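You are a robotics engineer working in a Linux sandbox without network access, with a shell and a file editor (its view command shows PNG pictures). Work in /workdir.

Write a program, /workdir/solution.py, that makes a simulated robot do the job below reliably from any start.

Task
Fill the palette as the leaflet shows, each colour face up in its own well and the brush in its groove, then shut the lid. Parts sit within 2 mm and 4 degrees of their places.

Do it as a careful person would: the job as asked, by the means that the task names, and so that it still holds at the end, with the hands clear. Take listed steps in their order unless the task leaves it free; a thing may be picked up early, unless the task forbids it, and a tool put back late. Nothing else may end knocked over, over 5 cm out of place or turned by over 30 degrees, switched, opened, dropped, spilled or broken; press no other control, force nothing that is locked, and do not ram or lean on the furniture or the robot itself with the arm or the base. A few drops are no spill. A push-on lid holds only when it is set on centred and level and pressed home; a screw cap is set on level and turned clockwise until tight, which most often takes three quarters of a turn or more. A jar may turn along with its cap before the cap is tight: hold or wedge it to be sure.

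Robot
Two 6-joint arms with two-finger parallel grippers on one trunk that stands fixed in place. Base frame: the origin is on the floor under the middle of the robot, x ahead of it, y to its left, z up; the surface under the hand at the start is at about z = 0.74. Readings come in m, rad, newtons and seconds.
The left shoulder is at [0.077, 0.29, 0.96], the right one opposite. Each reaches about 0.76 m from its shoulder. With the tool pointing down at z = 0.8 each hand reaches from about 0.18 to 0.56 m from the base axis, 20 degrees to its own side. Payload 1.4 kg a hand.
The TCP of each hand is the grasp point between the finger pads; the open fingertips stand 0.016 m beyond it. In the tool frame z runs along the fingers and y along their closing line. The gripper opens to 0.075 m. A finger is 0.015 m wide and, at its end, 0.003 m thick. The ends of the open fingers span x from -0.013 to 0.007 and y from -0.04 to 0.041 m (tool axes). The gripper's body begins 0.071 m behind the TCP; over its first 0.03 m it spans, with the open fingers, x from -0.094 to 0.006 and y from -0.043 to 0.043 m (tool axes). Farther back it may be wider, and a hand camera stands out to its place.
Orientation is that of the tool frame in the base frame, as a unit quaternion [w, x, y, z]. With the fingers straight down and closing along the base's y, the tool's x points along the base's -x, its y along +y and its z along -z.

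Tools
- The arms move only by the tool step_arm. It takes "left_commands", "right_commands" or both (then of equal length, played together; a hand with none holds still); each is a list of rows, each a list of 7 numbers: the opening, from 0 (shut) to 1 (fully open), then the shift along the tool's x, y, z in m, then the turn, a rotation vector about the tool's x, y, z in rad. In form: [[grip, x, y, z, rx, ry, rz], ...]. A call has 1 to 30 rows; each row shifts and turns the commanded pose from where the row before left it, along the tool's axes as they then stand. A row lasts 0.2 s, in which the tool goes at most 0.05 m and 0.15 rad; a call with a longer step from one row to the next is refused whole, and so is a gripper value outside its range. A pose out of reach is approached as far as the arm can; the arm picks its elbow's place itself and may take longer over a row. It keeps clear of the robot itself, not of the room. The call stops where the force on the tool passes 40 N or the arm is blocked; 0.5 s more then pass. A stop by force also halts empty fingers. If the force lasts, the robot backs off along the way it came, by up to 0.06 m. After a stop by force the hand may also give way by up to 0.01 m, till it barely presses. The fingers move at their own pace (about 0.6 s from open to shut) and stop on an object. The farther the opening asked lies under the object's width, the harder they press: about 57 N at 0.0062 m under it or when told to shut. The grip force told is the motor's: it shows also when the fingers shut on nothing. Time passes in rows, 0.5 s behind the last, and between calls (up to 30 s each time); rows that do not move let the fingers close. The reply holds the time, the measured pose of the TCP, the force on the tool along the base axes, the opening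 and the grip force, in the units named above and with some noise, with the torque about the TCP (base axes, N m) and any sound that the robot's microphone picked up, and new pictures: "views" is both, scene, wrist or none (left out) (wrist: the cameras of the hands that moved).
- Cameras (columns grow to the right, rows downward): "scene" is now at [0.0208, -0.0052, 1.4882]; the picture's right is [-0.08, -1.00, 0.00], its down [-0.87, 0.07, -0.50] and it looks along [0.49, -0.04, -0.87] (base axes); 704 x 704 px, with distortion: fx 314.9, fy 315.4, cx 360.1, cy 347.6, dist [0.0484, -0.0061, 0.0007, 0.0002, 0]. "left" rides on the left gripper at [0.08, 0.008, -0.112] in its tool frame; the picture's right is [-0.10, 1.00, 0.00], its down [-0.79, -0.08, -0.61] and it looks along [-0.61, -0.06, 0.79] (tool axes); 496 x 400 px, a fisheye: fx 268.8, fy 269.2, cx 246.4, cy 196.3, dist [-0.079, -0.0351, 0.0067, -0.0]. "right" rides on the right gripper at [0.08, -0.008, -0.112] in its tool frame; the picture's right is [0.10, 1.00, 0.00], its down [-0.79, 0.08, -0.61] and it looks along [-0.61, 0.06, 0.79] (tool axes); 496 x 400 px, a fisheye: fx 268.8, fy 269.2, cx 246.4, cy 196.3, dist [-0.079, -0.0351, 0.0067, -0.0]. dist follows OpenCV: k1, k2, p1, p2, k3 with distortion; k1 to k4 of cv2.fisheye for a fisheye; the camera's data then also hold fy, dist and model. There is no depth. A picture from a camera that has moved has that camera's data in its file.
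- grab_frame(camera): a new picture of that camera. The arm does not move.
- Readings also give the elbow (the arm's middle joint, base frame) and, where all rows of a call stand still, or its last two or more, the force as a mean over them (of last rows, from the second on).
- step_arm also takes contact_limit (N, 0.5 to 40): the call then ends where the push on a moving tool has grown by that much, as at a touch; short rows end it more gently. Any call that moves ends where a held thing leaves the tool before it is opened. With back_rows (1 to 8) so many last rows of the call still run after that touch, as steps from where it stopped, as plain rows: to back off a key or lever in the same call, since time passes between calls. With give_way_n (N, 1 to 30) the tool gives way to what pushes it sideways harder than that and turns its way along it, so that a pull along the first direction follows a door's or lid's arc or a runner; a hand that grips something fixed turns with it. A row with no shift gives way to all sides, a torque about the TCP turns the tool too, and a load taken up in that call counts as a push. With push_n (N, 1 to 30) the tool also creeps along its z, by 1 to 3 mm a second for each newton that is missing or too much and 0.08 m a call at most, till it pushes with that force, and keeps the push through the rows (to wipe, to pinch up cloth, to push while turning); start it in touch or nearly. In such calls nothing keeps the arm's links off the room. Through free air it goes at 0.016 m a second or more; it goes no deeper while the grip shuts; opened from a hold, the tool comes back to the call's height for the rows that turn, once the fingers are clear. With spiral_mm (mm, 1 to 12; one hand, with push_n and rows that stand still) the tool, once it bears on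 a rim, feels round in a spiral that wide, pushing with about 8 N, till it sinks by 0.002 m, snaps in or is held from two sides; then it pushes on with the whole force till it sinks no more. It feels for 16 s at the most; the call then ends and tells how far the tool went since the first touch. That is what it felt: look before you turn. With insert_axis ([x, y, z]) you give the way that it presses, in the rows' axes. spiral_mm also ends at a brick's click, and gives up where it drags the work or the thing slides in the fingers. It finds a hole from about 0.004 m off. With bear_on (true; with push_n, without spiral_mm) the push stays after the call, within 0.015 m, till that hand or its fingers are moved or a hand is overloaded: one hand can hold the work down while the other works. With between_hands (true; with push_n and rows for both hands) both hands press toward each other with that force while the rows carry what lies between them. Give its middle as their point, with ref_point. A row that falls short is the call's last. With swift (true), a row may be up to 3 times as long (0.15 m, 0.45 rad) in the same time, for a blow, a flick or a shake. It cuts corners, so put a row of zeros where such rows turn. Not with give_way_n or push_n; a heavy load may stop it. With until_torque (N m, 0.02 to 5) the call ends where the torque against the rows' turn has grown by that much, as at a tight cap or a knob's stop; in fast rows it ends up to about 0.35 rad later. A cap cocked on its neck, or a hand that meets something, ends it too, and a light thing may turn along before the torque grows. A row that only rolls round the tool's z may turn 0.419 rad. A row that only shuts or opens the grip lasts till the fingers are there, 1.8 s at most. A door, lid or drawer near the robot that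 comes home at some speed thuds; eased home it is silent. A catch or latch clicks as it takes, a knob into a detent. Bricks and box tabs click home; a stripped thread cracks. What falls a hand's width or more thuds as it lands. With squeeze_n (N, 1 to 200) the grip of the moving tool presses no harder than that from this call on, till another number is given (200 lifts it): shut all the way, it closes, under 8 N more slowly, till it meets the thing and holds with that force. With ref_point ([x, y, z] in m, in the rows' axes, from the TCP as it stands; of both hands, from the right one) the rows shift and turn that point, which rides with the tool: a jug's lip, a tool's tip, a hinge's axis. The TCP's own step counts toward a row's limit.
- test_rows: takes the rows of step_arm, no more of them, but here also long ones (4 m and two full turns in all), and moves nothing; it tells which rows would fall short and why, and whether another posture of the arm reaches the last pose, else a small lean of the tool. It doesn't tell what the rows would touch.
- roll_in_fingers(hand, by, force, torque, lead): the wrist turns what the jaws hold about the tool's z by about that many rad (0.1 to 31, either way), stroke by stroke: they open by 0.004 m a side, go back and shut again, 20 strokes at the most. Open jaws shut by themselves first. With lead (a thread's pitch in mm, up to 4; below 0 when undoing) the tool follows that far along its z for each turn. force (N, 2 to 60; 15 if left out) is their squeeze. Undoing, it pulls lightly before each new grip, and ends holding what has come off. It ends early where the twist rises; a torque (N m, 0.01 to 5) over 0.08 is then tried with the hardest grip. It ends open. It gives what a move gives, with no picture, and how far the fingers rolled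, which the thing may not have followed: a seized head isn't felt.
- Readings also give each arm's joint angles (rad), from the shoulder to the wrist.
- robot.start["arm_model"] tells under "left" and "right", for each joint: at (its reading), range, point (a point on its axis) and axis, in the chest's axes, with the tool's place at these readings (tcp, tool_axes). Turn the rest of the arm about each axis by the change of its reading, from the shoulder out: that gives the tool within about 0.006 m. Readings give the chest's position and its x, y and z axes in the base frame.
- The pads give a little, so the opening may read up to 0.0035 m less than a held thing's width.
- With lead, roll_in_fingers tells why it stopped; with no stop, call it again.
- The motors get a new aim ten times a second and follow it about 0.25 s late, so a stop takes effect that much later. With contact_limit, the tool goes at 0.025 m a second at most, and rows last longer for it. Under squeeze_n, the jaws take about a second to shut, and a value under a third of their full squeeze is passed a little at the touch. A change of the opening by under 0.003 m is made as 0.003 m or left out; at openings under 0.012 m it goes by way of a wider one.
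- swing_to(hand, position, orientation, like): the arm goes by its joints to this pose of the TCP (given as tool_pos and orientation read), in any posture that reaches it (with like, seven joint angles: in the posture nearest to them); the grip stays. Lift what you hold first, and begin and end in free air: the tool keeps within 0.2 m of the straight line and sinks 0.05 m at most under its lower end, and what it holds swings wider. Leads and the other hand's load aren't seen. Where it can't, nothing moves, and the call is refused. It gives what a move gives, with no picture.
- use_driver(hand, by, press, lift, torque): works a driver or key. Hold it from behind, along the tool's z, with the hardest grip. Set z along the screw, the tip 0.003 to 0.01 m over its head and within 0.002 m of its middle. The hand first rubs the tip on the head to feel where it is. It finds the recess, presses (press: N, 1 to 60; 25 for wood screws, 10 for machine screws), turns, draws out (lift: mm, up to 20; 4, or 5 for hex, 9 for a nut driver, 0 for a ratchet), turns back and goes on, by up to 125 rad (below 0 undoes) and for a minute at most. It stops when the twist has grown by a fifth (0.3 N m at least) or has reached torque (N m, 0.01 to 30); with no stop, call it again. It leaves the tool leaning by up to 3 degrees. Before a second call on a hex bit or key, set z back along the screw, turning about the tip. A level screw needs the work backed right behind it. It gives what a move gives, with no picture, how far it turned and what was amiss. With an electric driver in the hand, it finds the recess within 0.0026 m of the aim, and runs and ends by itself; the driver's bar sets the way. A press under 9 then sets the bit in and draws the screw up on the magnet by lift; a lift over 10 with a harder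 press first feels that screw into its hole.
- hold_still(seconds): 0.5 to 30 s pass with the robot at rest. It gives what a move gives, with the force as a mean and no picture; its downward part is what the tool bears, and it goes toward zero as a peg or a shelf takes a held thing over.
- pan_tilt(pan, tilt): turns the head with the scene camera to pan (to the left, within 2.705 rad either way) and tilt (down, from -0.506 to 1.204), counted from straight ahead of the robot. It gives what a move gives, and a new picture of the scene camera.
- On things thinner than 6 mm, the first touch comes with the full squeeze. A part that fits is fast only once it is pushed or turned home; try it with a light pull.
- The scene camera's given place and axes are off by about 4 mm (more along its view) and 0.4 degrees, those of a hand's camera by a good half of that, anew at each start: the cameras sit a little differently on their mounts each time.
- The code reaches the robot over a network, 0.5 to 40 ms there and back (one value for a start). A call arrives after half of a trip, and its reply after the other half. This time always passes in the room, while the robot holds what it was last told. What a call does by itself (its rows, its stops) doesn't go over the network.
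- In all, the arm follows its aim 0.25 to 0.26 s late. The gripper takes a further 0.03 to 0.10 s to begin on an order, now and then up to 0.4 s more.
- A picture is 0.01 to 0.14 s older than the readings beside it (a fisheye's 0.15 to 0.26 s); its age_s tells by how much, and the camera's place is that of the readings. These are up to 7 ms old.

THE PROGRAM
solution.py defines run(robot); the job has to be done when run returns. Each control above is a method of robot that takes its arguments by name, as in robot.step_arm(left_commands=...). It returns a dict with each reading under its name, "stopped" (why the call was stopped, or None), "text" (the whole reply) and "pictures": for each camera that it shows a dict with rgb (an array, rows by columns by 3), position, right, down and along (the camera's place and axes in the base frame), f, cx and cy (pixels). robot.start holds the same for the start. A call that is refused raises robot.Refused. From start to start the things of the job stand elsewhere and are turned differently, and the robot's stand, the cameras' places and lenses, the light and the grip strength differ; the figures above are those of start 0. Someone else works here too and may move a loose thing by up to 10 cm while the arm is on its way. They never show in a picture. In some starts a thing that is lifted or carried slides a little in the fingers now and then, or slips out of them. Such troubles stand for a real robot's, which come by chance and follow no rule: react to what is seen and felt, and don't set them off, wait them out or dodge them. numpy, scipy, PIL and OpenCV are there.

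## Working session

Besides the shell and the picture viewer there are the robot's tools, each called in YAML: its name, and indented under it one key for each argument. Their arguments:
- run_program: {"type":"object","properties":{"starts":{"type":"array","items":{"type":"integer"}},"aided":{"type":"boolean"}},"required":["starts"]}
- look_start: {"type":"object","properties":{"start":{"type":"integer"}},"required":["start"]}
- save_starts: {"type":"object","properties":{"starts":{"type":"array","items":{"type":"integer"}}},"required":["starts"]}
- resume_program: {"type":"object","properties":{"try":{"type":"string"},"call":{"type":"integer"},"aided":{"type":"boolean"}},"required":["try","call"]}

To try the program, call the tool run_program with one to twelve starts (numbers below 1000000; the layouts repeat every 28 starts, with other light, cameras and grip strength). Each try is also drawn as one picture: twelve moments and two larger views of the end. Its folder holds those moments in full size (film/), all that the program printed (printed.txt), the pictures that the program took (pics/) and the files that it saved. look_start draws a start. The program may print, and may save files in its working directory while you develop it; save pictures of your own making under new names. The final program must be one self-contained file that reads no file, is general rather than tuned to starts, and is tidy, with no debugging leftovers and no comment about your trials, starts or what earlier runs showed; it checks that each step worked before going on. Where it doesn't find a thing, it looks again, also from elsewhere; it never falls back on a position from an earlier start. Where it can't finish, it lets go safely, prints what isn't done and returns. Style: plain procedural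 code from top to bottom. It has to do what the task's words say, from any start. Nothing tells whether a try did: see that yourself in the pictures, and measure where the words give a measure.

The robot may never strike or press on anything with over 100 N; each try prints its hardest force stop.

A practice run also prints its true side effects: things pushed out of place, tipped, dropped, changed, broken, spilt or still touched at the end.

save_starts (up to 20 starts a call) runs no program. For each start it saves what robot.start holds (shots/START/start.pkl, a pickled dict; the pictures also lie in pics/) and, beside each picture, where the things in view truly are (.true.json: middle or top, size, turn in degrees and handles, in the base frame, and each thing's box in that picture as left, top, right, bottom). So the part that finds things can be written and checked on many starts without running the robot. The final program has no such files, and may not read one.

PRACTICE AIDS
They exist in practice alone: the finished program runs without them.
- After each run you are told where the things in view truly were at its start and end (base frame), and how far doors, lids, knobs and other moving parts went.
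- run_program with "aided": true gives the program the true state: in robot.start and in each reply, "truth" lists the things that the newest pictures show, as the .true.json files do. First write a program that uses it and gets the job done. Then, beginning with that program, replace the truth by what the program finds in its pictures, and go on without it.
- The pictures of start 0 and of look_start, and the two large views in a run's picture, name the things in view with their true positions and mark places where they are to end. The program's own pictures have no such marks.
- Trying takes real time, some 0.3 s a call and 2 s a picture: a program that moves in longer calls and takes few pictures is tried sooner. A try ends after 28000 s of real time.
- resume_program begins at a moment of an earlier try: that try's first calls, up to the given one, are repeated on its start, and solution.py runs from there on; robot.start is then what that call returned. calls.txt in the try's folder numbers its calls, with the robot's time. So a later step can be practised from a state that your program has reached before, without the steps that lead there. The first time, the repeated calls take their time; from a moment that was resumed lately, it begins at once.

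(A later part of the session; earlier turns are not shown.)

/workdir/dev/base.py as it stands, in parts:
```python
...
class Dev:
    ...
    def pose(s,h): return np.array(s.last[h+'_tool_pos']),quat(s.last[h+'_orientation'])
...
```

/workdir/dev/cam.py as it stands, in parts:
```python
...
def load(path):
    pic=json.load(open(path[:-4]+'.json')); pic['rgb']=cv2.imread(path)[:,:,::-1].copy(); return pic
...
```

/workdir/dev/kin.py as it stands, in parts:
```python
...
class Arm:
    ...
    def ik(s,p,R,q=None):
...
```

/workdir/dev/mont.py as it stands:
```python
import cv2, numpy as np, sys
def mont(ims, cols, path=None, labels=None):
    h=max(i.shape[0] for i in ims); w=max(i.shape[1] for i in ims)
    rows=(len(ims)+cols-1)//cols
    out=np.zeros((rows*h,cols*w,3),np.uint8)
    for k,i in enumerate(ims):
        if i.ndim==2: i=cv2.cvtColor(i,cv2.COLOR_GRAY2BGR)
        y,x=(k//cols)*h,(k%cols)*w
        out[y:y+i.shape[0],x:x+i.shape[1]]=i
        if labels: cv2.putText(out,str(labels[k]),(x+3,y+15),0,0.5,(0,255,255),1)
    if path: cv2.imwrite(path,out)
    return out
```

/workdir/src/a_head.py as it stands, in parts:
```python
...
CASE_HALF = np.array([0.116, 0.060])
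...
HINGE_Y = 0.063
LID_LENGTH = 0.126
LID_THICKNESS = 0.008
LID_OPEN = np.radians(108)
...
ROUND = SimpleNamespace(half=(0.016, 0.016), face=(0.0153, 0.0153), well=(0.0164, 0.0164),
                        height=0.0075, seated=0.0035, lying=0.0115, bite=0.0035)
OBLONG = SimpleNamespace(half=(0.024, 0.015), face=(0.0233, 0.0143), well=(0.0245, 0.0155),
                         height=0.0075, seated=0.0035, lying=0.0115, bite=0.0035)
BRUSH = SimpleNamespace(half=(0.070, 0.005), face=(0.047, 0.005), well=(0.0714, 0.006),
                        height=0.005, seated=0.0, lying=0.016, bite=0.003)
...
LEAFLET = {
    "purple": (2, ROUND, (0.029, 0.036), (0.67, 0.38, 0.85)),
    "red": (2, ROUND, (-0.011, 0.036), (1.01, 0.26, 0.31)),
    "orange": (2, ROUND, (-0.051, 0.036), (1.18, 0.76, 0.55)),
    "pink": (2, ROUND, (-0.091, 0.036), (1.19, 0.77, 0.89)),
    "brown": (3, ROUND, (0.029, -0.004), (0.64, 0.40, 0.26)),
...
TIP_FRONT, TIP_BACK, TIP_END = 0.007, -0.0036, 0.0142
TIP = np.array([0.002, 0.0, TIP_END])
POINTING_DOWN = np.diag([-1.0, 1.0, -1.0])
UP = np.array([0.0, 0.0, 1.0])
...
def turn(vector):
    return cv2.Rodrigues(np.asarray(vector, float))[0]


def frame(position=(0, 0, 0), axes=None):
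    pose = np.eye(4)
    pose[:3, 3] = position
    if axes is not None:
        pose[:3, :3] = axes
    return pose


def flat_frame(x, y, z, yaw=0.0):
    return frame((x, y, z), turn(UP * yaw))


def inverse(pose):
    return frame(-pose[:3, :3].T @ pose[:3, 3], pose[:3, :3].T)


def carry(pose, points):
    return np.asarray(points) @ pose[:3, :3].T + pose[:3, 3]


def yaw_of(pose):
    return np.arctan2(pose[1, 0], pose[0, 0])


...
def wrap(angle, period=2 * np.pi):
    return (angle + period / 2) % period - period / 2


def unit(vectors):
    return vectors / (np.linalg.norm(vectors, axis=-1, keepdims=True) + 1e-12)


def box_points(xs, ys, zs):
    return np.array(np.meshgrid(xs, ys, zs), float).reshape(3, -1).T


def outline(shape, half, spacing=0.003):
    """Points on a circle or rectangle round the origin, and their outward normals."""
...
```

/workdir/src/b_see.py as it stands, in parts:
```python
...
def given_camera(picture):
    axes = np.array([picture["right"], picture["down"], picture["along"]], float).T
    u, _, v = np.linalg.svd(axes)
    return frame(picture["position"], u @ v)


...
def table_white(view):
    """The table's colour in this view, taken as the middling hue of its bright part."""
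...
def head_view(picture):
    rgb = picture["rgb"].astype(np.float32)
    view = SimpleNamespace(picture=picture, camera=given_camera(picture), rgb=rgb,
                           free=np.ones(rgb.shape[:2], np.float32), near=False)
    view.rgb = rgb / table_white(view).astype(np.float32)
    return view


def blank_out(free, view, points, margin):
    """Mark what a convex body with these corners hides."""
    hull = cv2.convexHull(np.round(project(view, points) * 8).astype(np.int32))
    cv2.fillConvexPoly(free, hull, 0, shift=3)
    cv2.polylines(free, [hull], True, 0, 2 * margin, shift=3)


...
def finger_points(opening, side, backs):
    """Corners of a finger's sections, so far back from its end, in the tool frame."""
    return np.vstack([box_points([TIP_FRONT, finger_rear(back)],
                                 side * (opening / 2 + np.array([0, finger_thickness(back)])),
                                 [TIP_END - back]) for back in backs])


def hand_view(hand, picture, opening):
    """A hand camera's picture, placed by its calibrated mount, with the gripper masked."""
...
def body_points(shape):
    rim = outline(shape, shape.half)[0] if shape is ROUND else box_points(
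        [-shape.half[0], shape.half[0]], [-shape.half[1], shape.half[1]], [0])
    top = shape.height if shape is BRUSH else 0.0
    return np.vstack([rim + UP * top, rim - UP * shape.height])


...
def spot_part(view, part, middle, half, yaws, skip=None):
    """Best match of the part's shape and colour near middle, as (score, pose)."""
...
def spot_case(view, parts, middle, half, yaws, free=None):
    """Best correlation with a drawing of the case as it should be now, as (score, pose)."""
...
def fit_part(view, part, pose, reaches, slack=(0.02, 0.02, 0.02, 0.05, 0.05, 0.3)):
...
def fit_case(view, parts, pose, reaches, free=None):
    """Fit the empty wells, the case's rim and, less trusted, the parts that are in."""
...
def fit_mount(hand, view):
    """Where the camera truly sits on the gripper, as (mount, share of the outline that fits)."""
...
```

View /workdir/view/a.png

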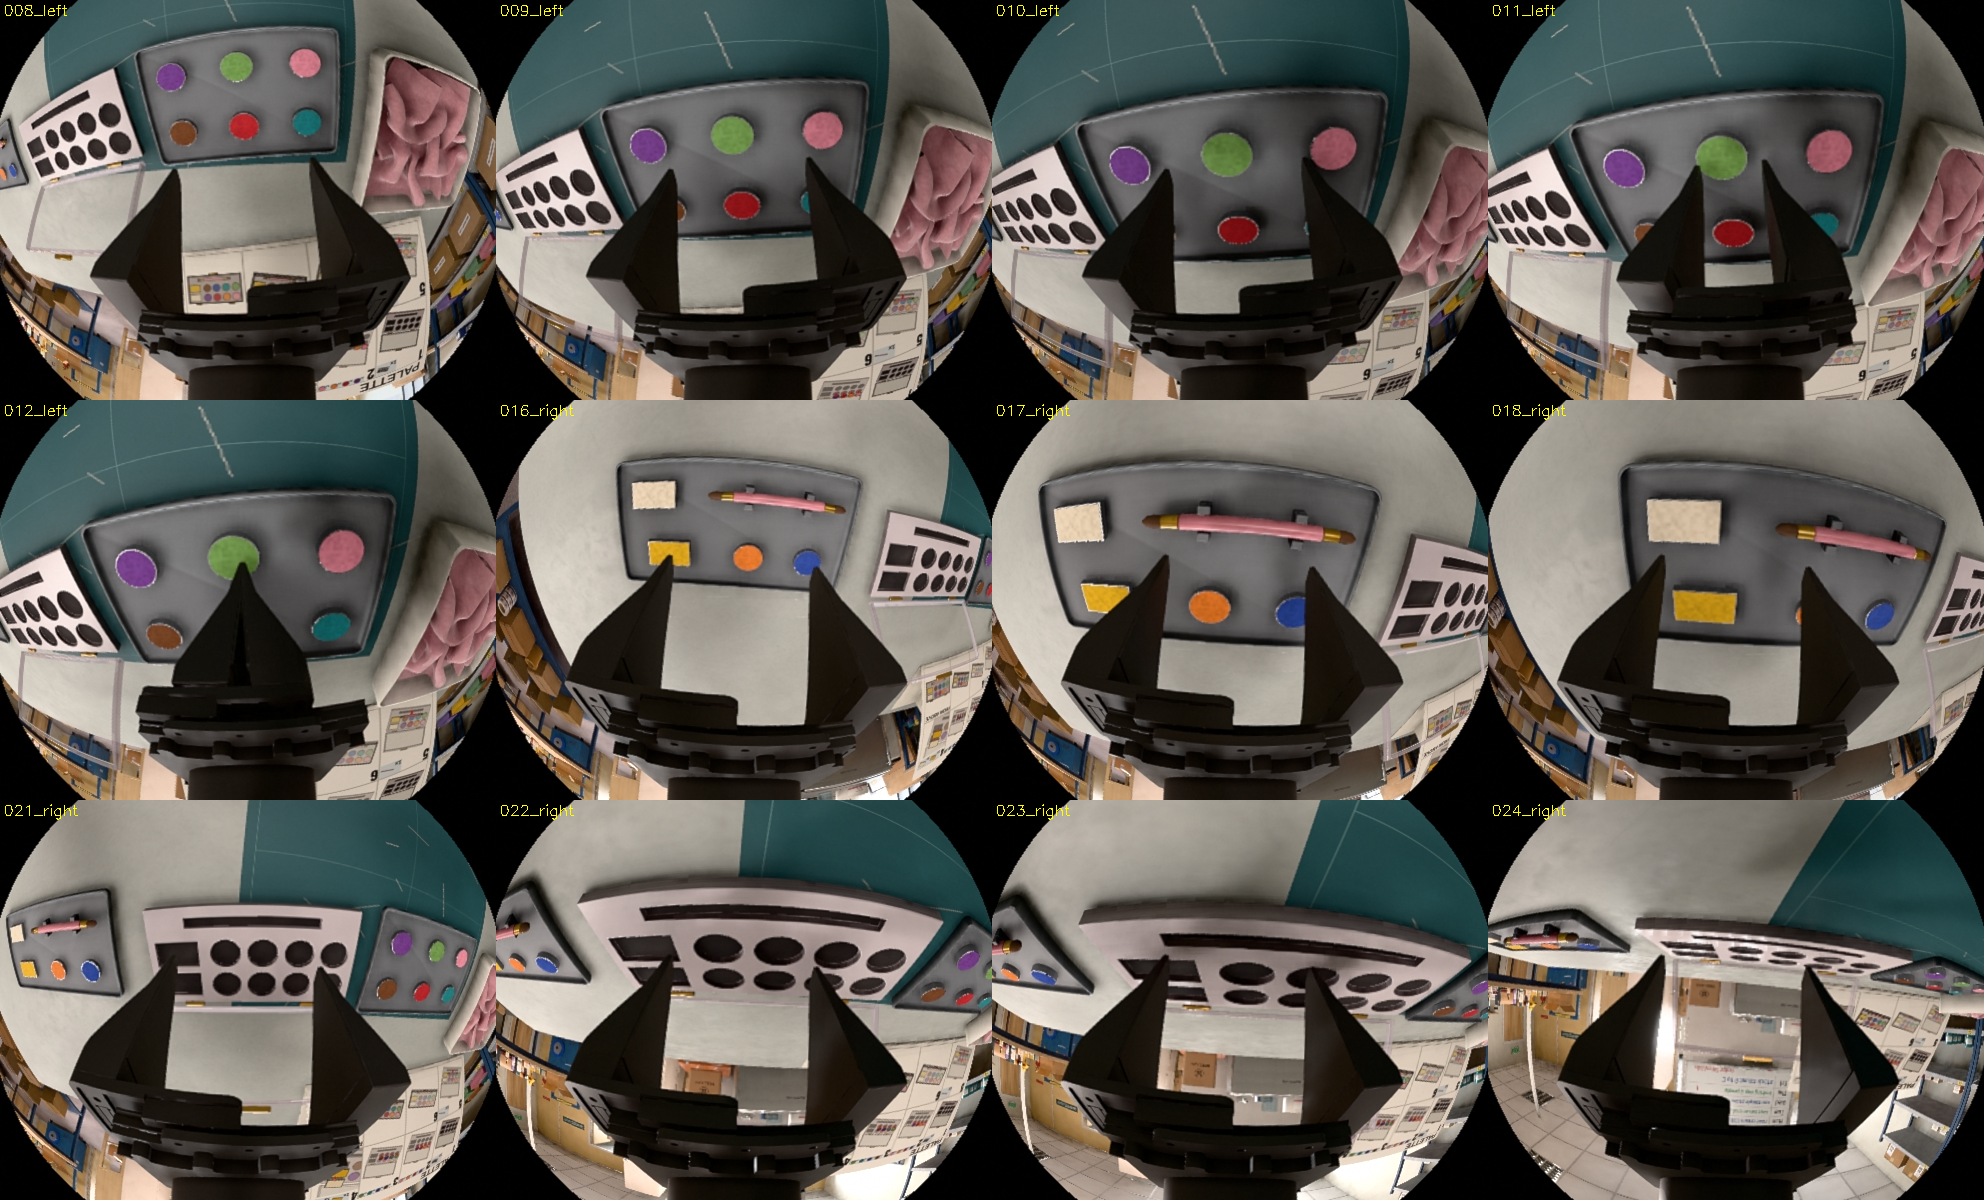

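```bash
cd /workdir && cat > dev/t2.py <<'EOF'
import pickle,json,time,sys
sys.path.insert(0,'dev')
from mont import mont
exec(open('src/a_head.py').read()+open('src/b_see.py').read())
np.set_printoptions(suppress=True,linewidth=200)
def parts_(): return {n:SimpleNamespace(name=n,step=v[0],shape=v[1],well=v[2],colour=v[3],placed=False) for n,v in LEAFLET.items()}
def tool_pose(r,h):
    q=r[h+'_orientation']; return frame(r[h+'_tool_pos'],Rotation.from_quat([*q[1:],q[0]]).as_matrix())
L=pickle.load(open('runs/004_start1/log.pkl','rb'))
st=L[0][2]; P=parts_()
t=json.load(open('shots/1/pics/000_scene.true.json'))['things']
names=['pink','orange','red','purple','green','teal','blue','brown','cream','yellow','brush']
T=dict(zip(names,[x for x in t if x['name'].endswith((' pan','d brush'))]))
H={}
for h in('left','right'):
    pic=st['pictures'][h]; m=inverse(tool_pose(st,h))@given_camera(pic)
    H[h]=SimpleNamespace(given_mount=m,mount=m,white=np.float32([1,1,1]))
    v=hand_view(H[h],pic,st[h+'_opening']); H[h].white=table_white(v).astype(np.float32); print(h,H[h].white,m[:3,3])
ims=[]
for i,e in enumerate(L):
    r=e[2]
    for h in('left','right'):
        if h in (r.get('pictures') or {}):
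            hand=H[h]; hand.mount=hand.given_mount
            op=r[h+'_opening']
            v=hand_view(hand,r['pictures'][h],op)
            m,sh=fit_mount(hand,v)
            print(i,h,op,'mount',((m[:3,3]-hand.given_mount[:3,3])*1000).round(2),'share %.2f'%sh,table_white(v).round(2))
EOF
python dev/t2.py
```

```text
left [183.34444 178.11157 168.56938] [ 0.07848352  0.00798244 -0.11244945]
right [154.33449 148.76334 139.60844] [ 0.08062313 -0.00806111 -0.11193243]
0 left 0.0751 mount [  4.84   2.2  -12.48] share 0.45 [1.01 1.01 1.01]
0 right 0.0751 mount [-5.13  0.36  6.13] share 0.80 [1. 1. 1.]
7 left 0.0751 mount [2.27 1.94 0.14] share 1.00 [1.09 1.09 1.09]
8 left 0.0751 mount [2.13 1.88 0.41] share 0.98 [1.09 1.08 1.09]
9 left 0.0751 mount [2.15 1.91 0.25] share 0.86 [1.04 1.02 1.04]
10 left 0.0342 mount [1.8  1.77 0.98] share 0.96 [1.12 1.1  1.12]
11 left 0.0 mount [ 32.18   5.77 -50.87] share 0.58 [1.13 1.12 1.13]
14 right 0.0751 mount [-5.34  0.37  6.73] share 0.97 [1.1 1.1 1.1]
15 right 0.0751 mount [-5.29  0.37  6.45] share 0.92 [1.07 1.07 1.07]
16 right 0.0751 mount [-5.35  0.37  6.54] share 0.93 [0.99 0.99 0.99]
18 right 0.0751 mount [-5.2   0.34  6.53] share 0.79 [1.09 1.09 1.09]
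19 right 0.0751 mount [-5.3   0.41  6.64] share 0.85 [1.17 1.17 1.18]
20 right 0.0751 mount [-5.24  0.44  6.59] share 0.67 [1.17 1.17 1.18]
21 right 0.0751 mount [-5.12  0.35  6.78] share 0.96 [1.18 1.16 1.19]
23 left 0.0751 mount [2.41 1.93 0.2 ] share 0.98 [1.11 1.11 1.1 ]
24 left 0.0751 mount [2.3  1.89 0.43] share 0.99 [1.03 1.03 1.03]
25 left 0.0751 mount [2.25 1.96 0.29] share 0.88 [0.99 0.99 0.99]
```

View /workdir/view/m0.png

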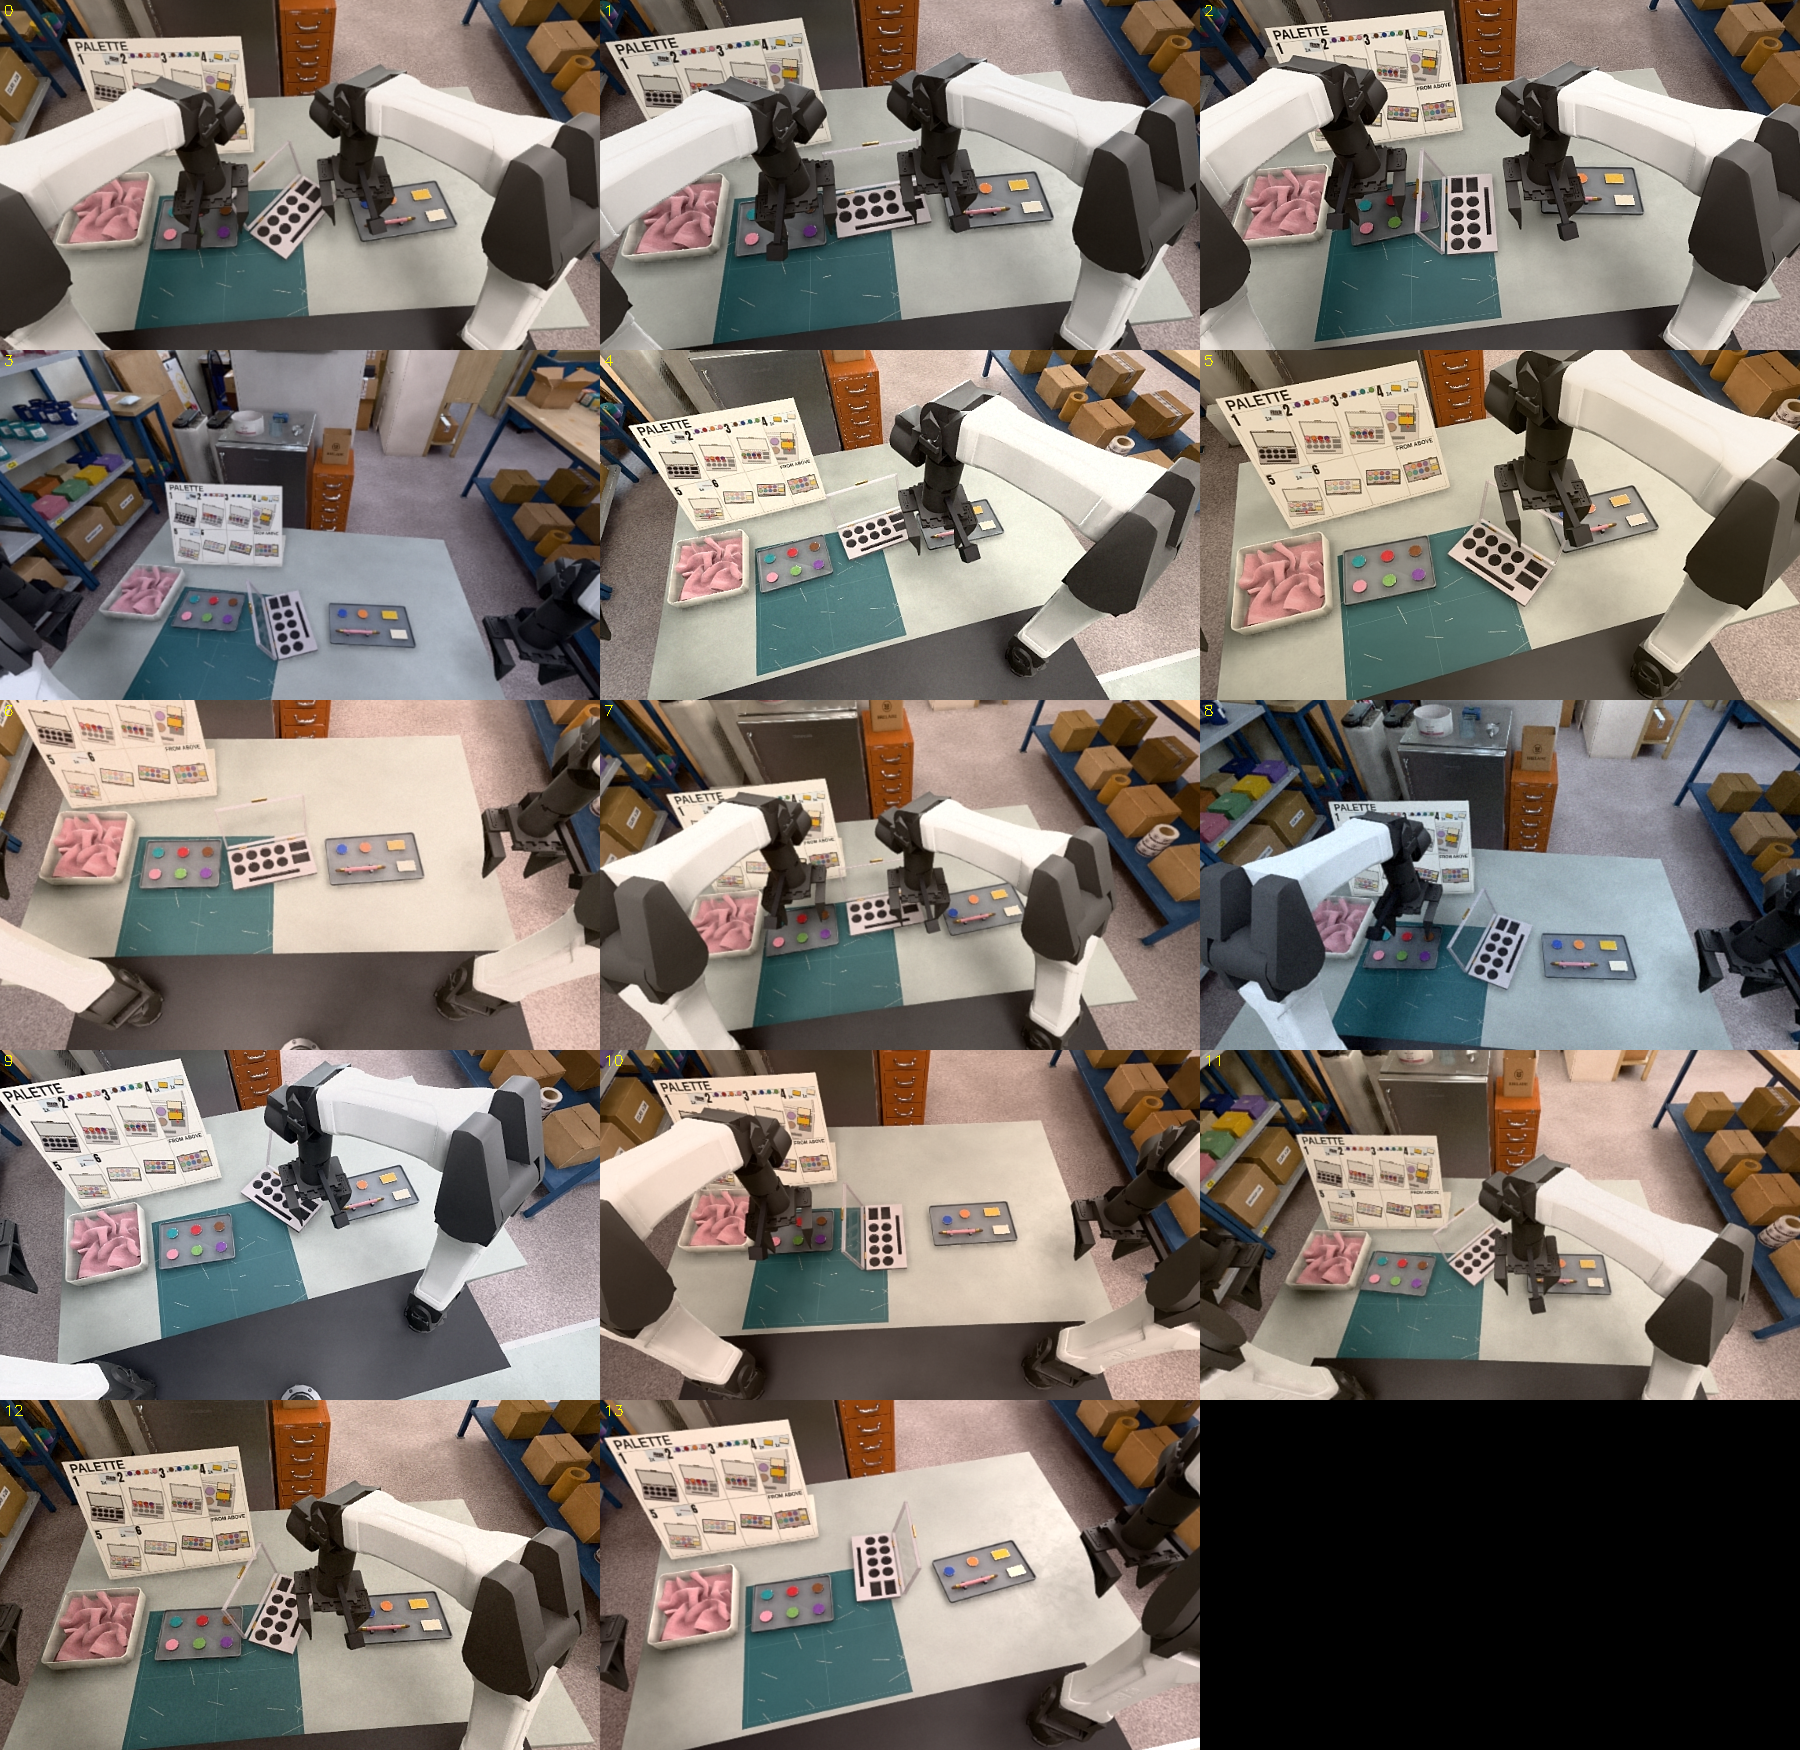

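```bash
cd /workdir
cat > src/c_plan.py <<'EOF'
# ---------------------------------------------------------------- reach and room
# An aim is (x, y, z, yaw, lean, roll) of the fingertips. Yaw is the way from the hand's
# camera to the fingers, lean tips the fingers that way, roll tips them sideways.

def aim_poses(aims):
    aims = np.atleast_2d(aims)
    poses = np.tile(np.eye(4), (len(aims), 1, 1))
    poses[:, :3, :3] = Rotation.from_euler("ZYX", aims[:, 3:] * [1, -1, 1]).as_matrix() @ POINTING_DOWN
    poses[:, :3, 3] = aims[:, :3] - poses[:, :3, :3] @ TIP
    return poses


def aim_of(hand, pose):
    yaw, lean, roll = Rotation.from_matrix(pose[:3, :3] @ POINTING_DOWN).as_euler("ZYX")
    tip = carry(pose, TIP)
    return unwound(hand, np.r_[tip, yaw, -lean, roll])


def unwound(hand, aims):
    """The same aims with their yaw counted from the way in which the arm reaches out."""
    aims = np.array(aims, float)
    outward = np.arctan2(aims[..., 1] - hand.shoulder[1], aims[..., 0] - hand.shoulder[0])
    aims[..., 3] = outward + wrap(aims[..., 3] - outward)
    return aims


def spare_reach(hand, poses):
    """How far each pose lies within the arm's limits, in m; a radian counts as 0.1 m."""
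    axes = poses[:, :3, :3]
    wrist = poses[:, :3, 3] + axes @ WRIST + hand.skew - hand.shoulder
    outward = unit(wrist * [1, 1, 0])
    sideways = np.einsum("ni,nij->nj", np.cross(UP, outward), axes)
    pitch = np.arctan2((outward * axes[:, :, 2]).sum(1), -axes[:, 2, 2])
    radial = np.hypot(wrist[:, 0], wrist[:, 1]) - SHOULDER_OFFSET - WRIST_LINK * np.sin(pitch)
    height = wrist[:, 2] + WRIST_LINK * np.cos(pitch)
    span = np.hypot(radial, height)
    bend = np.arccos(np.clip((span ** 2 + FOREARM ** 2 - UPPER_ARM ** 2) / (2 * span * FOREARM), -1, 1))
    wrist_bend = np.arctan2(height, radial) - bend - pitch + np.pi / 2
    wrist_turn = abs(np.arctan2(sideways[:, 0], sideways[:, 1]))
    return np.min([UPPER_ARM + FOREARM - span, span - 0.14, 0.1 * (WRIST_BEND_LIMIT - wrist_bend),
                   0.1 * (WRIST_TURN_LIMIT - wrist_turn)], 0)


def hull_points(opening):
    """Points all over the gripper, its camera and the wrist, in the tool frame."""
    fingers = [finger_points(opening, side, np.arange(0, 0.081, 0.016)) for side in (-1, 1)]
    body = box_points(np.linspace(-0.094, 0.008, 6), np.linspace(-0.046, 0.046, 5), [-0.068, -0.085, -0.101])
    camera = box_points([0.062, 0.097], [-0.024, 0, 0.024], [-0.095, -0.13])
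    stalk = box_points([0.0, 0.02, 0.04], [-0.012, 0.012], [-0.11, -0.14])
    motor = np.vstack([outline(ROUND, (0.033, 0.033), 0.025)[0] + [WRIST[0], 0, z]
                       for z in np.arange(-0.12, -0.23, -0.025)])
    return np.vstack([*fingers, body, camera, stalk, motor])


def lid_frame(angle):
    """The lid in the case's frame: x along the hinge, y away from it, z out of its inner face."""
    return frame((0, HINGE_Y, 0), turn([np.pi - angle, 0, 0]))


def lid_room(case, poses, points):
    """For each pose of the tool, the gap between these points of it and the lid."""
    middle = case.pose @ lid_frame(case.lid) @ frame((0, LID_LENGTH / 2, -LID_THICKNESS / 2))
    relative = (inverse(middle) @ poses).astype(np.float32)
    inside = relative[:, :3, :3] @ np.float32(points.T) + relative[:, :3, 3:]
    half = np.float32([CASE_HALF[0], LID_LENGTH / 2, LID_THICKNESS / 2])[:, None]
    return np.sqrt(np.square(np.maximum(abs(inside) - half, 0)).sum(1).min(1))
EOF
python - <<'EOF'
import re
s=open('/workdir/src/a_head.py').read()
s=s.replace('''TIP = np.array([0.002, 0.0, TIP_END])
''','''TIP = np.array([0.004, 0.0, TIP_END])
WRIST = np.array([-0.0435, 0.0, -0.167])
SHOULDER_OFFSET, UPPER_ARM, FOREARM, WRIST_LINK = 0.02, 0.264, 0.2524, 0.0737
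WRIST_BEND_LIMIT, WRIST_TURN_LIMIT = 1.775, 2.059
''')
open('/workdir/src/a_head.py','w').write(s)
EOF
cat > dev/t3.py <<'EOF'
import pickle,json,time,sys
sys.path.insert(0,'dev')
exec(open('src/a_head.py').read()+open('src/b_see.py').read()+open('src/c_plan.py').read())
np.set_printoptions(suppress=True,linewidth=200)
H={h:SimpleNamespace(name=h,shoulder=np.array([.06,s*.3,.96]),skew=np.zeros(3)) for h,s in(('left',1),('right',-1))}
if __name__=='__main__':
  # check against numeric IK
  from kin import Arm
  st=pickle.load(open('shots/0/start.pkl','rb')); A=Arm(st,'left'); rng=np.random.default_rng(0); bad=0;n=0
  for i in range(300):
    a=np.r_[rng.uniform([.25,-.2,.75],[.7,.4,.92]),rng.uniform([-2.8,-.2,-.2],[2.2,.8,.2])]; P=aim_poses(a); m=spare_reach(H['left'],P)[0]
    if abs(m)<.004: continue
    q,ok=A.ik(P[0,:3,3],P[0,:3,:3]); n+=1
    if ok!=(m>0): bad+=1; print(a.round(2),m,ok,q.round(2))
  print(n,bad)
  print(' '*28,' '.join('%7s'%k for k in LEAFLET))
  for s in range(28):
    t=json.load(open(f'shots/{s}/pics/000_scene.true.json'))['things']; c=[x for x in t if x['name']=='palette case'][0]
    case=SimpleNamespace(pose=flat_frame(*c['centre'][:2],.751,np.radians(c['yaw'])),lid=LID_OPEN); out=[]
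    for k,(step,shape,well,col) in LEAFLET.items():
        p=carry(case.pose,[*well,0]); o=[]
        yaws=np.radians(c['yaw']+np.arange(0,360,180 if shape is BRUSH else 90 if shape is OBLONG else 10))
        g=box_points(yaws,np.radians(np.arange(-10,60,5)),np.radians([-30,-20,-10,0,10,20,30]) if shape is BRUSH else [0]); aims=np.c_[np.tile(p,(len(g),1)),g]; P=aim_poses(aims)
        room=lid_room(case,P,hull_points(2*shape.half[1]+.006))
        for h in H:
            ok=(room>.007)&(spare_reach(H[h],P)>.010)
            o.append('%2d'%np.degrees(np.hypot(aims[ok,4],aims[ok,5]).min()+1e-6) if ok.any() else '--')
        out.append('  '+'/'.join(o))
    print('%2d %6.3f %6.3f %6.0f      '%(s,*c['centre'][:2],c['yaw']),' '.join(out))
EOF
python dev/t3.py
```

```text
287 0
                              purple     red  orange    pink   brown    blue    teal   green  yellow   cream   brush
 0  0.453 -0.021    -41         30/10    5/10    5/10    0/ 5    5/ 0    0/ 0    0/ 0    0/ 0   30/ 0   --/25   10/ 0
 1  0.466 -0.015    -85         25/10   25/25   25/25    0/25    0/ 0    0/ 0    0/ 0    0/ 5   25/ 0   35/25    0/ 0
 2  0.478  0.010     -3         10/30    5/25    5/25    0/ 0    0/ 5    0/ 0    0/ 0    0/ 0   30/30   --/45   14/ 5
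 3  0.489  0.101     22          5/35    5/35    5/30    0/ 5    0/35    0/25    0/ 0    0/ 0   15/45   10/--    5/22
 4  0.549 -0.081    -82         45/25   40/25   35/30   30/30   40/ 0   30/ 0   25/10   20/20   --/ 0   --/25   25/ 0
 5  0.416 -0.126   -142         30/ 5   30/ 5   30/ 5   30/ 5   10/ 0    5/ 0   10/ 0   10/ 0   20/ 0   30/ 5    0/ 0
 6  0.451  0.071    -78         25/25   10/25   10/30    0/35    0/ 0    0/ 5    0/20    0/25   10/ 0   25/25    0/ 5
 7  0.482 -0.014    -85         25/25   25/25   25/25    0/30    5/ 0    0/ 0    0/ 0    0/10   30/ 0   40/25    5/ 0
 8  0.466  0.033    -17          5/25    5/25    5/25    0/ 0    0/ 0    0/ 0    0/ 0    0/ 0   25/25   --/35    5/ 0
 9  0.523 -0.091   -143         40/ 5   40/ 5   45/30   45/35   30/ 0   30/ 0   35/20   35/30   30/ 0   35/ 5   10/10
10  0.478  0.019      1         10/30    5/25    5/25    0/ 0    0/ 5    0/ 0    0/ 0    0/ 0   25/30   --/55   11/ 5
11  0.541  0.064    -41         30/40    5/40    5/35    0/35   20/30    0/30    0/30    0/25   35/35   --/45   14/10
12  0.511 -0.012    -23         35/30   30/25    5/25    0/ 0   25/ 5    5/ 0    0/ 0    0/ 0   35/30   --/40   20/ 5
13  0.587 -0.060    176         40/35   45/45   55/45   --/55   30/20   40/30   50/35   --/45   25/10   40/10   31/26
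14  0.449 -0.025   -115         25/10   10/25   10/25    0/30    0/ 0    0/ 0    0/ 0    0/10    0/ 0   25/25    0/ 0
15  0.446 -0.165   -170         35/ 5   40/ 5   45/ 5   50/ 5   25/ 0   30/ 0   35/ 0   40/ 0   25/ 0   30/ 5   18/ 0
16  0.428  0.060      9          5/25    5/25    5/25    0/ 0    0/ 5    0/ 0    0/ 0    0/ 0   10/30    5/50    0/ 5
17  0.500 -0.115    173         35/ 5   40/ 5   45/10   55/ 5   25/ 0   35/ 0   40/ 0   50/20   15/ 0   25/ 5   22/ 5
18  0.471 -0.069   -138         25/ 5   30/ 5   30/ 5   30/30    5/ 0    5/ 0   10/ 0   20/20   20/ 0   25/ 5    0/ 0
19  0.501  0.029   -131         10/ 5   25/30   25/35   25/45    0/ 0    0/20    0/30    0/40    0/ 0   25/ 5    0/15
20  0.418 -0.029    -99         25/10   10/10   10/25    0/25    0/ 0    0/ 0    0/ 0    0/ 0   15/ 0   25/25    0/ 0
21  0.515  0.046    -24         30/35    5/30    5/25    0/25   10/25    0/20    0/ 5    0/ 0   30/40   --/45   14/11
22  0.503 -0.009    -14         35/30   10/25    5/25    0/ 0   25/ 5    0/ 0    0/ 0    0/ 0   35/30   --/45   18/ 5
23  0.461 -0.022    -60         30/10    5/10    5/10    0/10    5/ 0    0/ 0    0/ 0    0/ 0   30/ 0   --/25   10/ 0
24  0.454  0.056    -13          5/25    5/25    5/25    0/ 0    0/ 5    0/ 0    0/ 0    0/ 0   20/30   --/40    0/ 5
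25  0.536 -0.030    -60         35/25   30/25   25/25    5/30   30/ 5   25/ 5    5/ 5    0/10   45/20   --/30   20/ 0
26  0.543 -0.121   -104         50/25   45/25   40/25   40/30   40/ 0   35/ 0   35/ 5   30/25   --/ 0   --/25   25/ 0
27  0.412  0.043    -15          5/25    5/10    5/10    0/ 0    0/ 0    0/ 0    0/ 0    0/ 0   10/15   10/25    0/ 0
```

```bash
cd /workdir && cat > src/d_move.py <<'EOF'
# ---------------------------------------------------------------- moving

def read_hand(hand, reply):
    w, x, y, z = reply[hand.name + "_orientation"]
    hand.reading = frame(reply[hand.name + "_tool_pos"], Rotation.from_quat([x, y, z, w]).as_matrix())
    hand.opening = reply[hand.name + "_opening"]
    hand.force = np.array(reply[hand.name + "_ft_force"])


def new_hand(start, name, side):
    hand = SimpleNamespace(name=name, side=side, skew=np.zeros(3), white=np.ones(3, np.float32),
                           shoulder=np.add(start["chest position"], [0.06, 0.3 * side, 0]),
                           grip=FULL_OPENING, held=None, view=None)
    read_hand(hand, start)
    hand.command = hand.reading
    hand.mount = hand.given_mount = inverse(hand.reading) @ given_camera(start["pictures"][name])
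    return hand


def move(job, hand, poses=(), grip=None, pace=0.03, rest=0, look=False, **options):
    """Lead the tool through these poses; gives the reason if it was stopped on the way."""
    hand.grip = hand.grip if grip is None else min(grip, FULL_OPENING)
    steps = []
    for goal in poses:
        step = inverse(hand.command) @ goal
        spin = Rotation.from_matrix(step[:3, :3]).as_rotvec()
        count = int(max(np.linalg.norm(step[:3, 3]) / pace, np.linalg.norm(spin) / 0.14)) + 1
        steps += [[*turn(-spin * i / count) @ step[:3, 3] / count, *spin / count] for i in range(count)]
        hand.command = goal
    steps += [[0] * 6] * max(rest, 2 * look, not steps)
    rows = [[float(value) for value in (hand.grip / FULL_OPENING, *step)] for step in steps]
    stopped = None
    while rows and not stopped:
        batch, rows = rows[:30], rows[30:]
        views = {"views": "wrist"} if look and not rows else {}
        reply = job.robot.step_arm(**{hand.name + "_commands": batch}, **views, **options)
        read_hand(hand, reply)
        stopped = reply["stopped"]
        dev_call(hand, reply, options)  #DEV
    if stopped or np.linalg.norm(hand.command[:3, 3] - hand.reading[:3, 3]) > 0.025:
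        hand.command = hand.reading
    if look:
        pictures = reply.get("pictures") or job.robot.grab_frame(camera=hand.name)["pictures"]
        hand.view = hand_view(hand, pictures[hand.name], hand.opening)
        dev_view(hand)  #DEV
    return stopped


def shifted(pose, shift):
    return frame(shift) @ pose


def command_for(hand, goal):
    """The command that takes the tool from where it last looked to goal."""
    return goal @ inverse(hand.view.tool) @ hand.command


def run_up(hand, command, rise):
    """Poses that end at command with the play of every joint taken up in the same way."""
    outward = unit((command[:3, 3] - hand.shoulder) * [1, 1, 0])
    above = shifted(command, rise * UP)
    wrist = frame(carry(above, WRIST))
    twisted = wrist @ frame(axes=turn(0.016 * outward - 0.012 * UP)) @ inverse(wrist) @ above
    return [shifted(twisted, 0.005 * np.cross(UP, outward) - 0.004 * outward + 0.004 * UP), above, command]
EOF
cat > src/z_dev.py <<'EOF'
import pickle, time, os  #DEV
DEVLOG = []  #DEV
def dev_call(hand, reply, options):  #DEV
    DEVLOG.append(dict(kind="call", hand=hand.name, t=reply["time_s"], cmd=hand.command, read=hand.reading, F=hand.force, op=hand.opening, stopped=reply["stopped"], options=options, text=reply["text"], truth=reply.get("truth")))  #DEV
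    if reply["stopped"] or "heard" in reply["text"] or "sound" in reply["text"]: print("   !", reply["time_s"], hand.name, reply["stopped"], [l for l in reply["text"].split("\n") if "sound" in l or "heard" in l])  #DEV
DEVN = [0]  #DEV
def dev_view(hand):  #DEV
    DEVN[0] += 1  #DEV
    p = dict(hand.view.picture); p["rgb"] = cv2.imencode(".png", p["rgb"])[1]  #DEV
    DEVLOG.append(dict(kind="view", n=DEVN[0], hand=hand.name, picture=p, op=hand.opening, mount=hand.mount, given_mount=hand.given_mount, white=hand.white))  #DEV
def dev_note(kind, **k):  #DEV
    DEVLOG.append(dict(kind=kind, n=DEVN[0], **k))  #DEV
def dev_save():  #DEV
    pickle.dump(DEVLOG, open("log.pkl", "wb"))  #DEV
def six(pose):  #DEV
    return "[%.2f %.2f %.2f | %.1f %.1f %.1f]" % (*pose[:3, 3] * 1000, *np.degrees(Rotation.from_matrix(pose[:3, :3]).as_rotvec()))  #DEV
def say(*a):  #DEV
    print("#%d" % DEVN[0], *a)  #DEV
EOF
cat > build.py <<'EOF'
import glob,sys,re
extra=[a for a in sys.argv[1:] if a.endswith('.py')]
final='final' in sys.argv
s='\n\n'.join(open(f).read() for f in sorted(glob.glob('/workdir/src/*.py'))+extra)
if final:
    s='\n'.join(l for l in s.split('\n') if not l.rstrip().endswith('#DEV')).rstrip()+'\n'
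    s=re.sub(r'\n{4,}','\n\n\n',s)
open('/workdir/solution.py','w').write(s); compile(s,'solution.py','exec'); print(len(s.split('\n')),'lines')
EOF
cat > dev/x1.py <<'EOF'
def run(robot):
    try: exp(robot)
    finally: dev_save()
def goto(job,hand,aim,**k):
    a=aim_of(hand,hand.command); b=unwound(hand,aim); n=int(max(np.linalg.norm(b[:3]-a[:3])/.04,np.abs(b[3:]-a[3:]).max()/.13))+1
    return move(job,hand,aim_poses(np.linspace(a,b,n+1)[1:]),pace=.049,**k)
def exp(robot):
    job=SimpleNamespace(robot=robot); L=new_hand(robot.start,'left',1); R=new_hand(robot.start,'right',-1)
    P={n:SimpleNamespace(name=n,step=v[0],shape=v[1],well=v[2],colour=v[3],placed=False) for n,v in LEAFLET.items()}; parts=list(P.values())
    goto(job,R,[.25,-.45,.93,-.5,0,0]); goto(job,L,[.25,.45,.93,.5,0,0])
    v=head_view(robot.pan_tilt(pan=0.,tilt=1.0)['pictures']['scene'])
    sc,pose=spot_case(v,parts,(.45,0,.751),(.25,.4),np.radians(np.arange(0,360,5))); case,sh=fit_case(v,parts,pose,(3,2,1.5)); case=flat_frame(*case[:2,3],.751,yaw_of(case))
    for p in parts: sc,p.pose=spot_part(v,p,(.45,0,TABLE_Z+p.shape.lying),(.22,.55),np.radians(np.arange(0,180,7.5)))
    h=L
    goto(job,h,[.42,.0,.95,-.6,.1,0],look=True); h.white=table_white(h.view).astype(np.float32)
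    goto(job,h,[.38,-.08,.82,-.6,.0,0],look=True); h.mount,sh=fit_mount(h,h.view); say('mount',six(inverse(h.given_mount)@h.mount),sh)
    def see_case(guess,first=False):
        free=h.view.free.copy()
        if h.held is not None: blank_out(free,h.view,carry(h.view.tool@h.inhand,body_points(h.held.shape)),2)
        if first:
            sc,guess=spot_case(h.view,parts,guess[:3,3],(.03,.03),yaw_of(guess)+np.radians(np.arange(-6,7,3)),free); say('spot',sc)
        q,sh=fit_case(h.view,parts,guess,(10,6,3,2,1.5) if first else (5,3,1.5,1.5),free); dev_note('case',pose=q)
        return q,sh
    # touch
    for lean in (0,.35,.6):
        spot=np.array([-.094,-.043,0]); yaw=-0.3
        goto(job,h,[*carry(case,spot+[0,-.0,.045]),yaw,lean,0],grip=0.0,rest=4,look=True); C,sh=see_case(case,True)
        for z in (.012,.004,.001,-.001,-.003,-.005,-.007):
            goal=C@aim_poses([*spot[:2],z,yaw-yaw_of(case),lean,0])[0]
            cmd=command_for(h,goal) if z>.002 else shifted(h.command,UP*(z-zl))
            zl=z; move(job,h,[cmd],pace=.01,look=True); C,sh=see_case(C); rel=inverse(C)@h.view.tool
            say('lean',lean,'z',z,'corner mm',(carry(rel,[TIP_FRONT,0,TIP_END])*1000).round(2),'back z %.2f'%(carry(rel,[TIP_BACK,0,TIP_END])[2]*1000),'sh %.2f'%sh,'read z %.4f'%h.reading[2,3],h.force)
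        move(job,h,[shifted(h.command,UP*.05)])
    # pick
    for name,lean,pyaw,qyaw in (('green',0.,0.,-.3),('red',.44,0.,-.2)):
        p=P[name]; grasp=aim_poses([0,0,-.0035,0,lean,0])[0]
        at=flat_frame(*p.pose[:3,3],pyaw)
        goto(job,h,[.36,.15,.82,0,lean,0],grip=.046)
        move(job,h,[shifted(at@grasp,UP*.045)],look=True)
        sc,q=spot_part(h.view,p,at[:3,3],(.03,.03),[0]); q=flat_frame(*q[:3,3],pyaw); q,sh=fit_part(h.view,p,q,(6,4,2,1.5)); say(name,'spot %.2f %.2f'%(sc,sh),six(inverse(at)@q))
        for z in (.012,.004,0):
            move(job,h,[command_for(h,shifted(q@grasp,UP*z))],pace=.015,look=True); q,sh=fit_part(h.view,p,q,(5,3,1.5,1.5)); dev_note('part',pose=q,name=name)
            say('z',z,'off',six(inverse(q)@h.view.tool@inverse(grasp)),'q',six(inverse(at)@q),'%.2f'%sh)
        move(job,h,grip=0,rest=7,squeeze_n=15,look=True); q,sh=fit_part(h.view,p,q,(6,3,1.5,1.5)); dev_note('part',pose=q,name=name); h.inhand=inverse(h.view.tool)@q; say('shut',h.opening,six(grasp@h.inhand),sh)
        move(job,h,[shifted(h.command,UP*.035)],pace=.015,look=True); h.held=p
        def see_held():
            q,sh=fit_part(h.view,p,h.view.tool@h.inhand,(4,2,1.5)); dev_note('part',pose=q,name=name); h.inhand=inverse(h.view.tool)@q; return '%s %.2f'%(six(grasp@h.inhand),sh)
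        say('lifted',h.opening,see_held())
        goto(job,h,[.37,.15,.79,0,lean,0])
        seat=flat_frame(*p.well,0,qyaw-yaw_of(case))
        goto(job,h,aim_of(h,shifted(case@seat@grasp,[-.03,0,.045])),look=True); say('held',see_held()); C,sh=see_case(case,True)
        for i,z in enumerate((.015,.011,.011,.011,.011,.011)):
            goal=C@seat@frame((0,0,z))@inverse(h.inhand)
            move(job,h,run_up(h,command_for(h,goal),.010),pace=.015,look=True); s=see_held(); C,sh=see_case(C)
            say('hover',z,'off',six(inverse(C@seat)@h.view.tool@h.inhand),'%.2f'%sh,s)
        for i in range(5):
            move(job,h,[shifted(h.command,-C[:3,2]*.002)],pace=.015,look=True); s=see_held(); C,sh=see_case(C)
            say('down','off',six(inverse(C@seat)@h.view.tool@h.inhand),'%.2f'%sh,s,h.force)
        q=h.view.tool@h.inhand
        move(job,h,grip=.038,rest=3,look=True); C,sh=see_case(C); q,sh=fit_part(h.view,p,q,(4,2,1.5)); say('open',six(inverse(C@seat)@q),sh)
        move(job,h,[shifted(h.command,UP*.02)],pace=.015,look=True); h.held=None; p.placed=True; C,sh=see_case(C); q,sh=fit_part(h.view,p,C@seat@frame((0,0,.0035)),(4,2,1.5));dev_note('part',pose=q,name=name); say('up',six(inverse(C@seat)@q),sh)
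        move(job,h,[shifted(h.command,[-.04,0,.02])])
EOF
python build.py dev/x1.py
```

```text
711 lines
```

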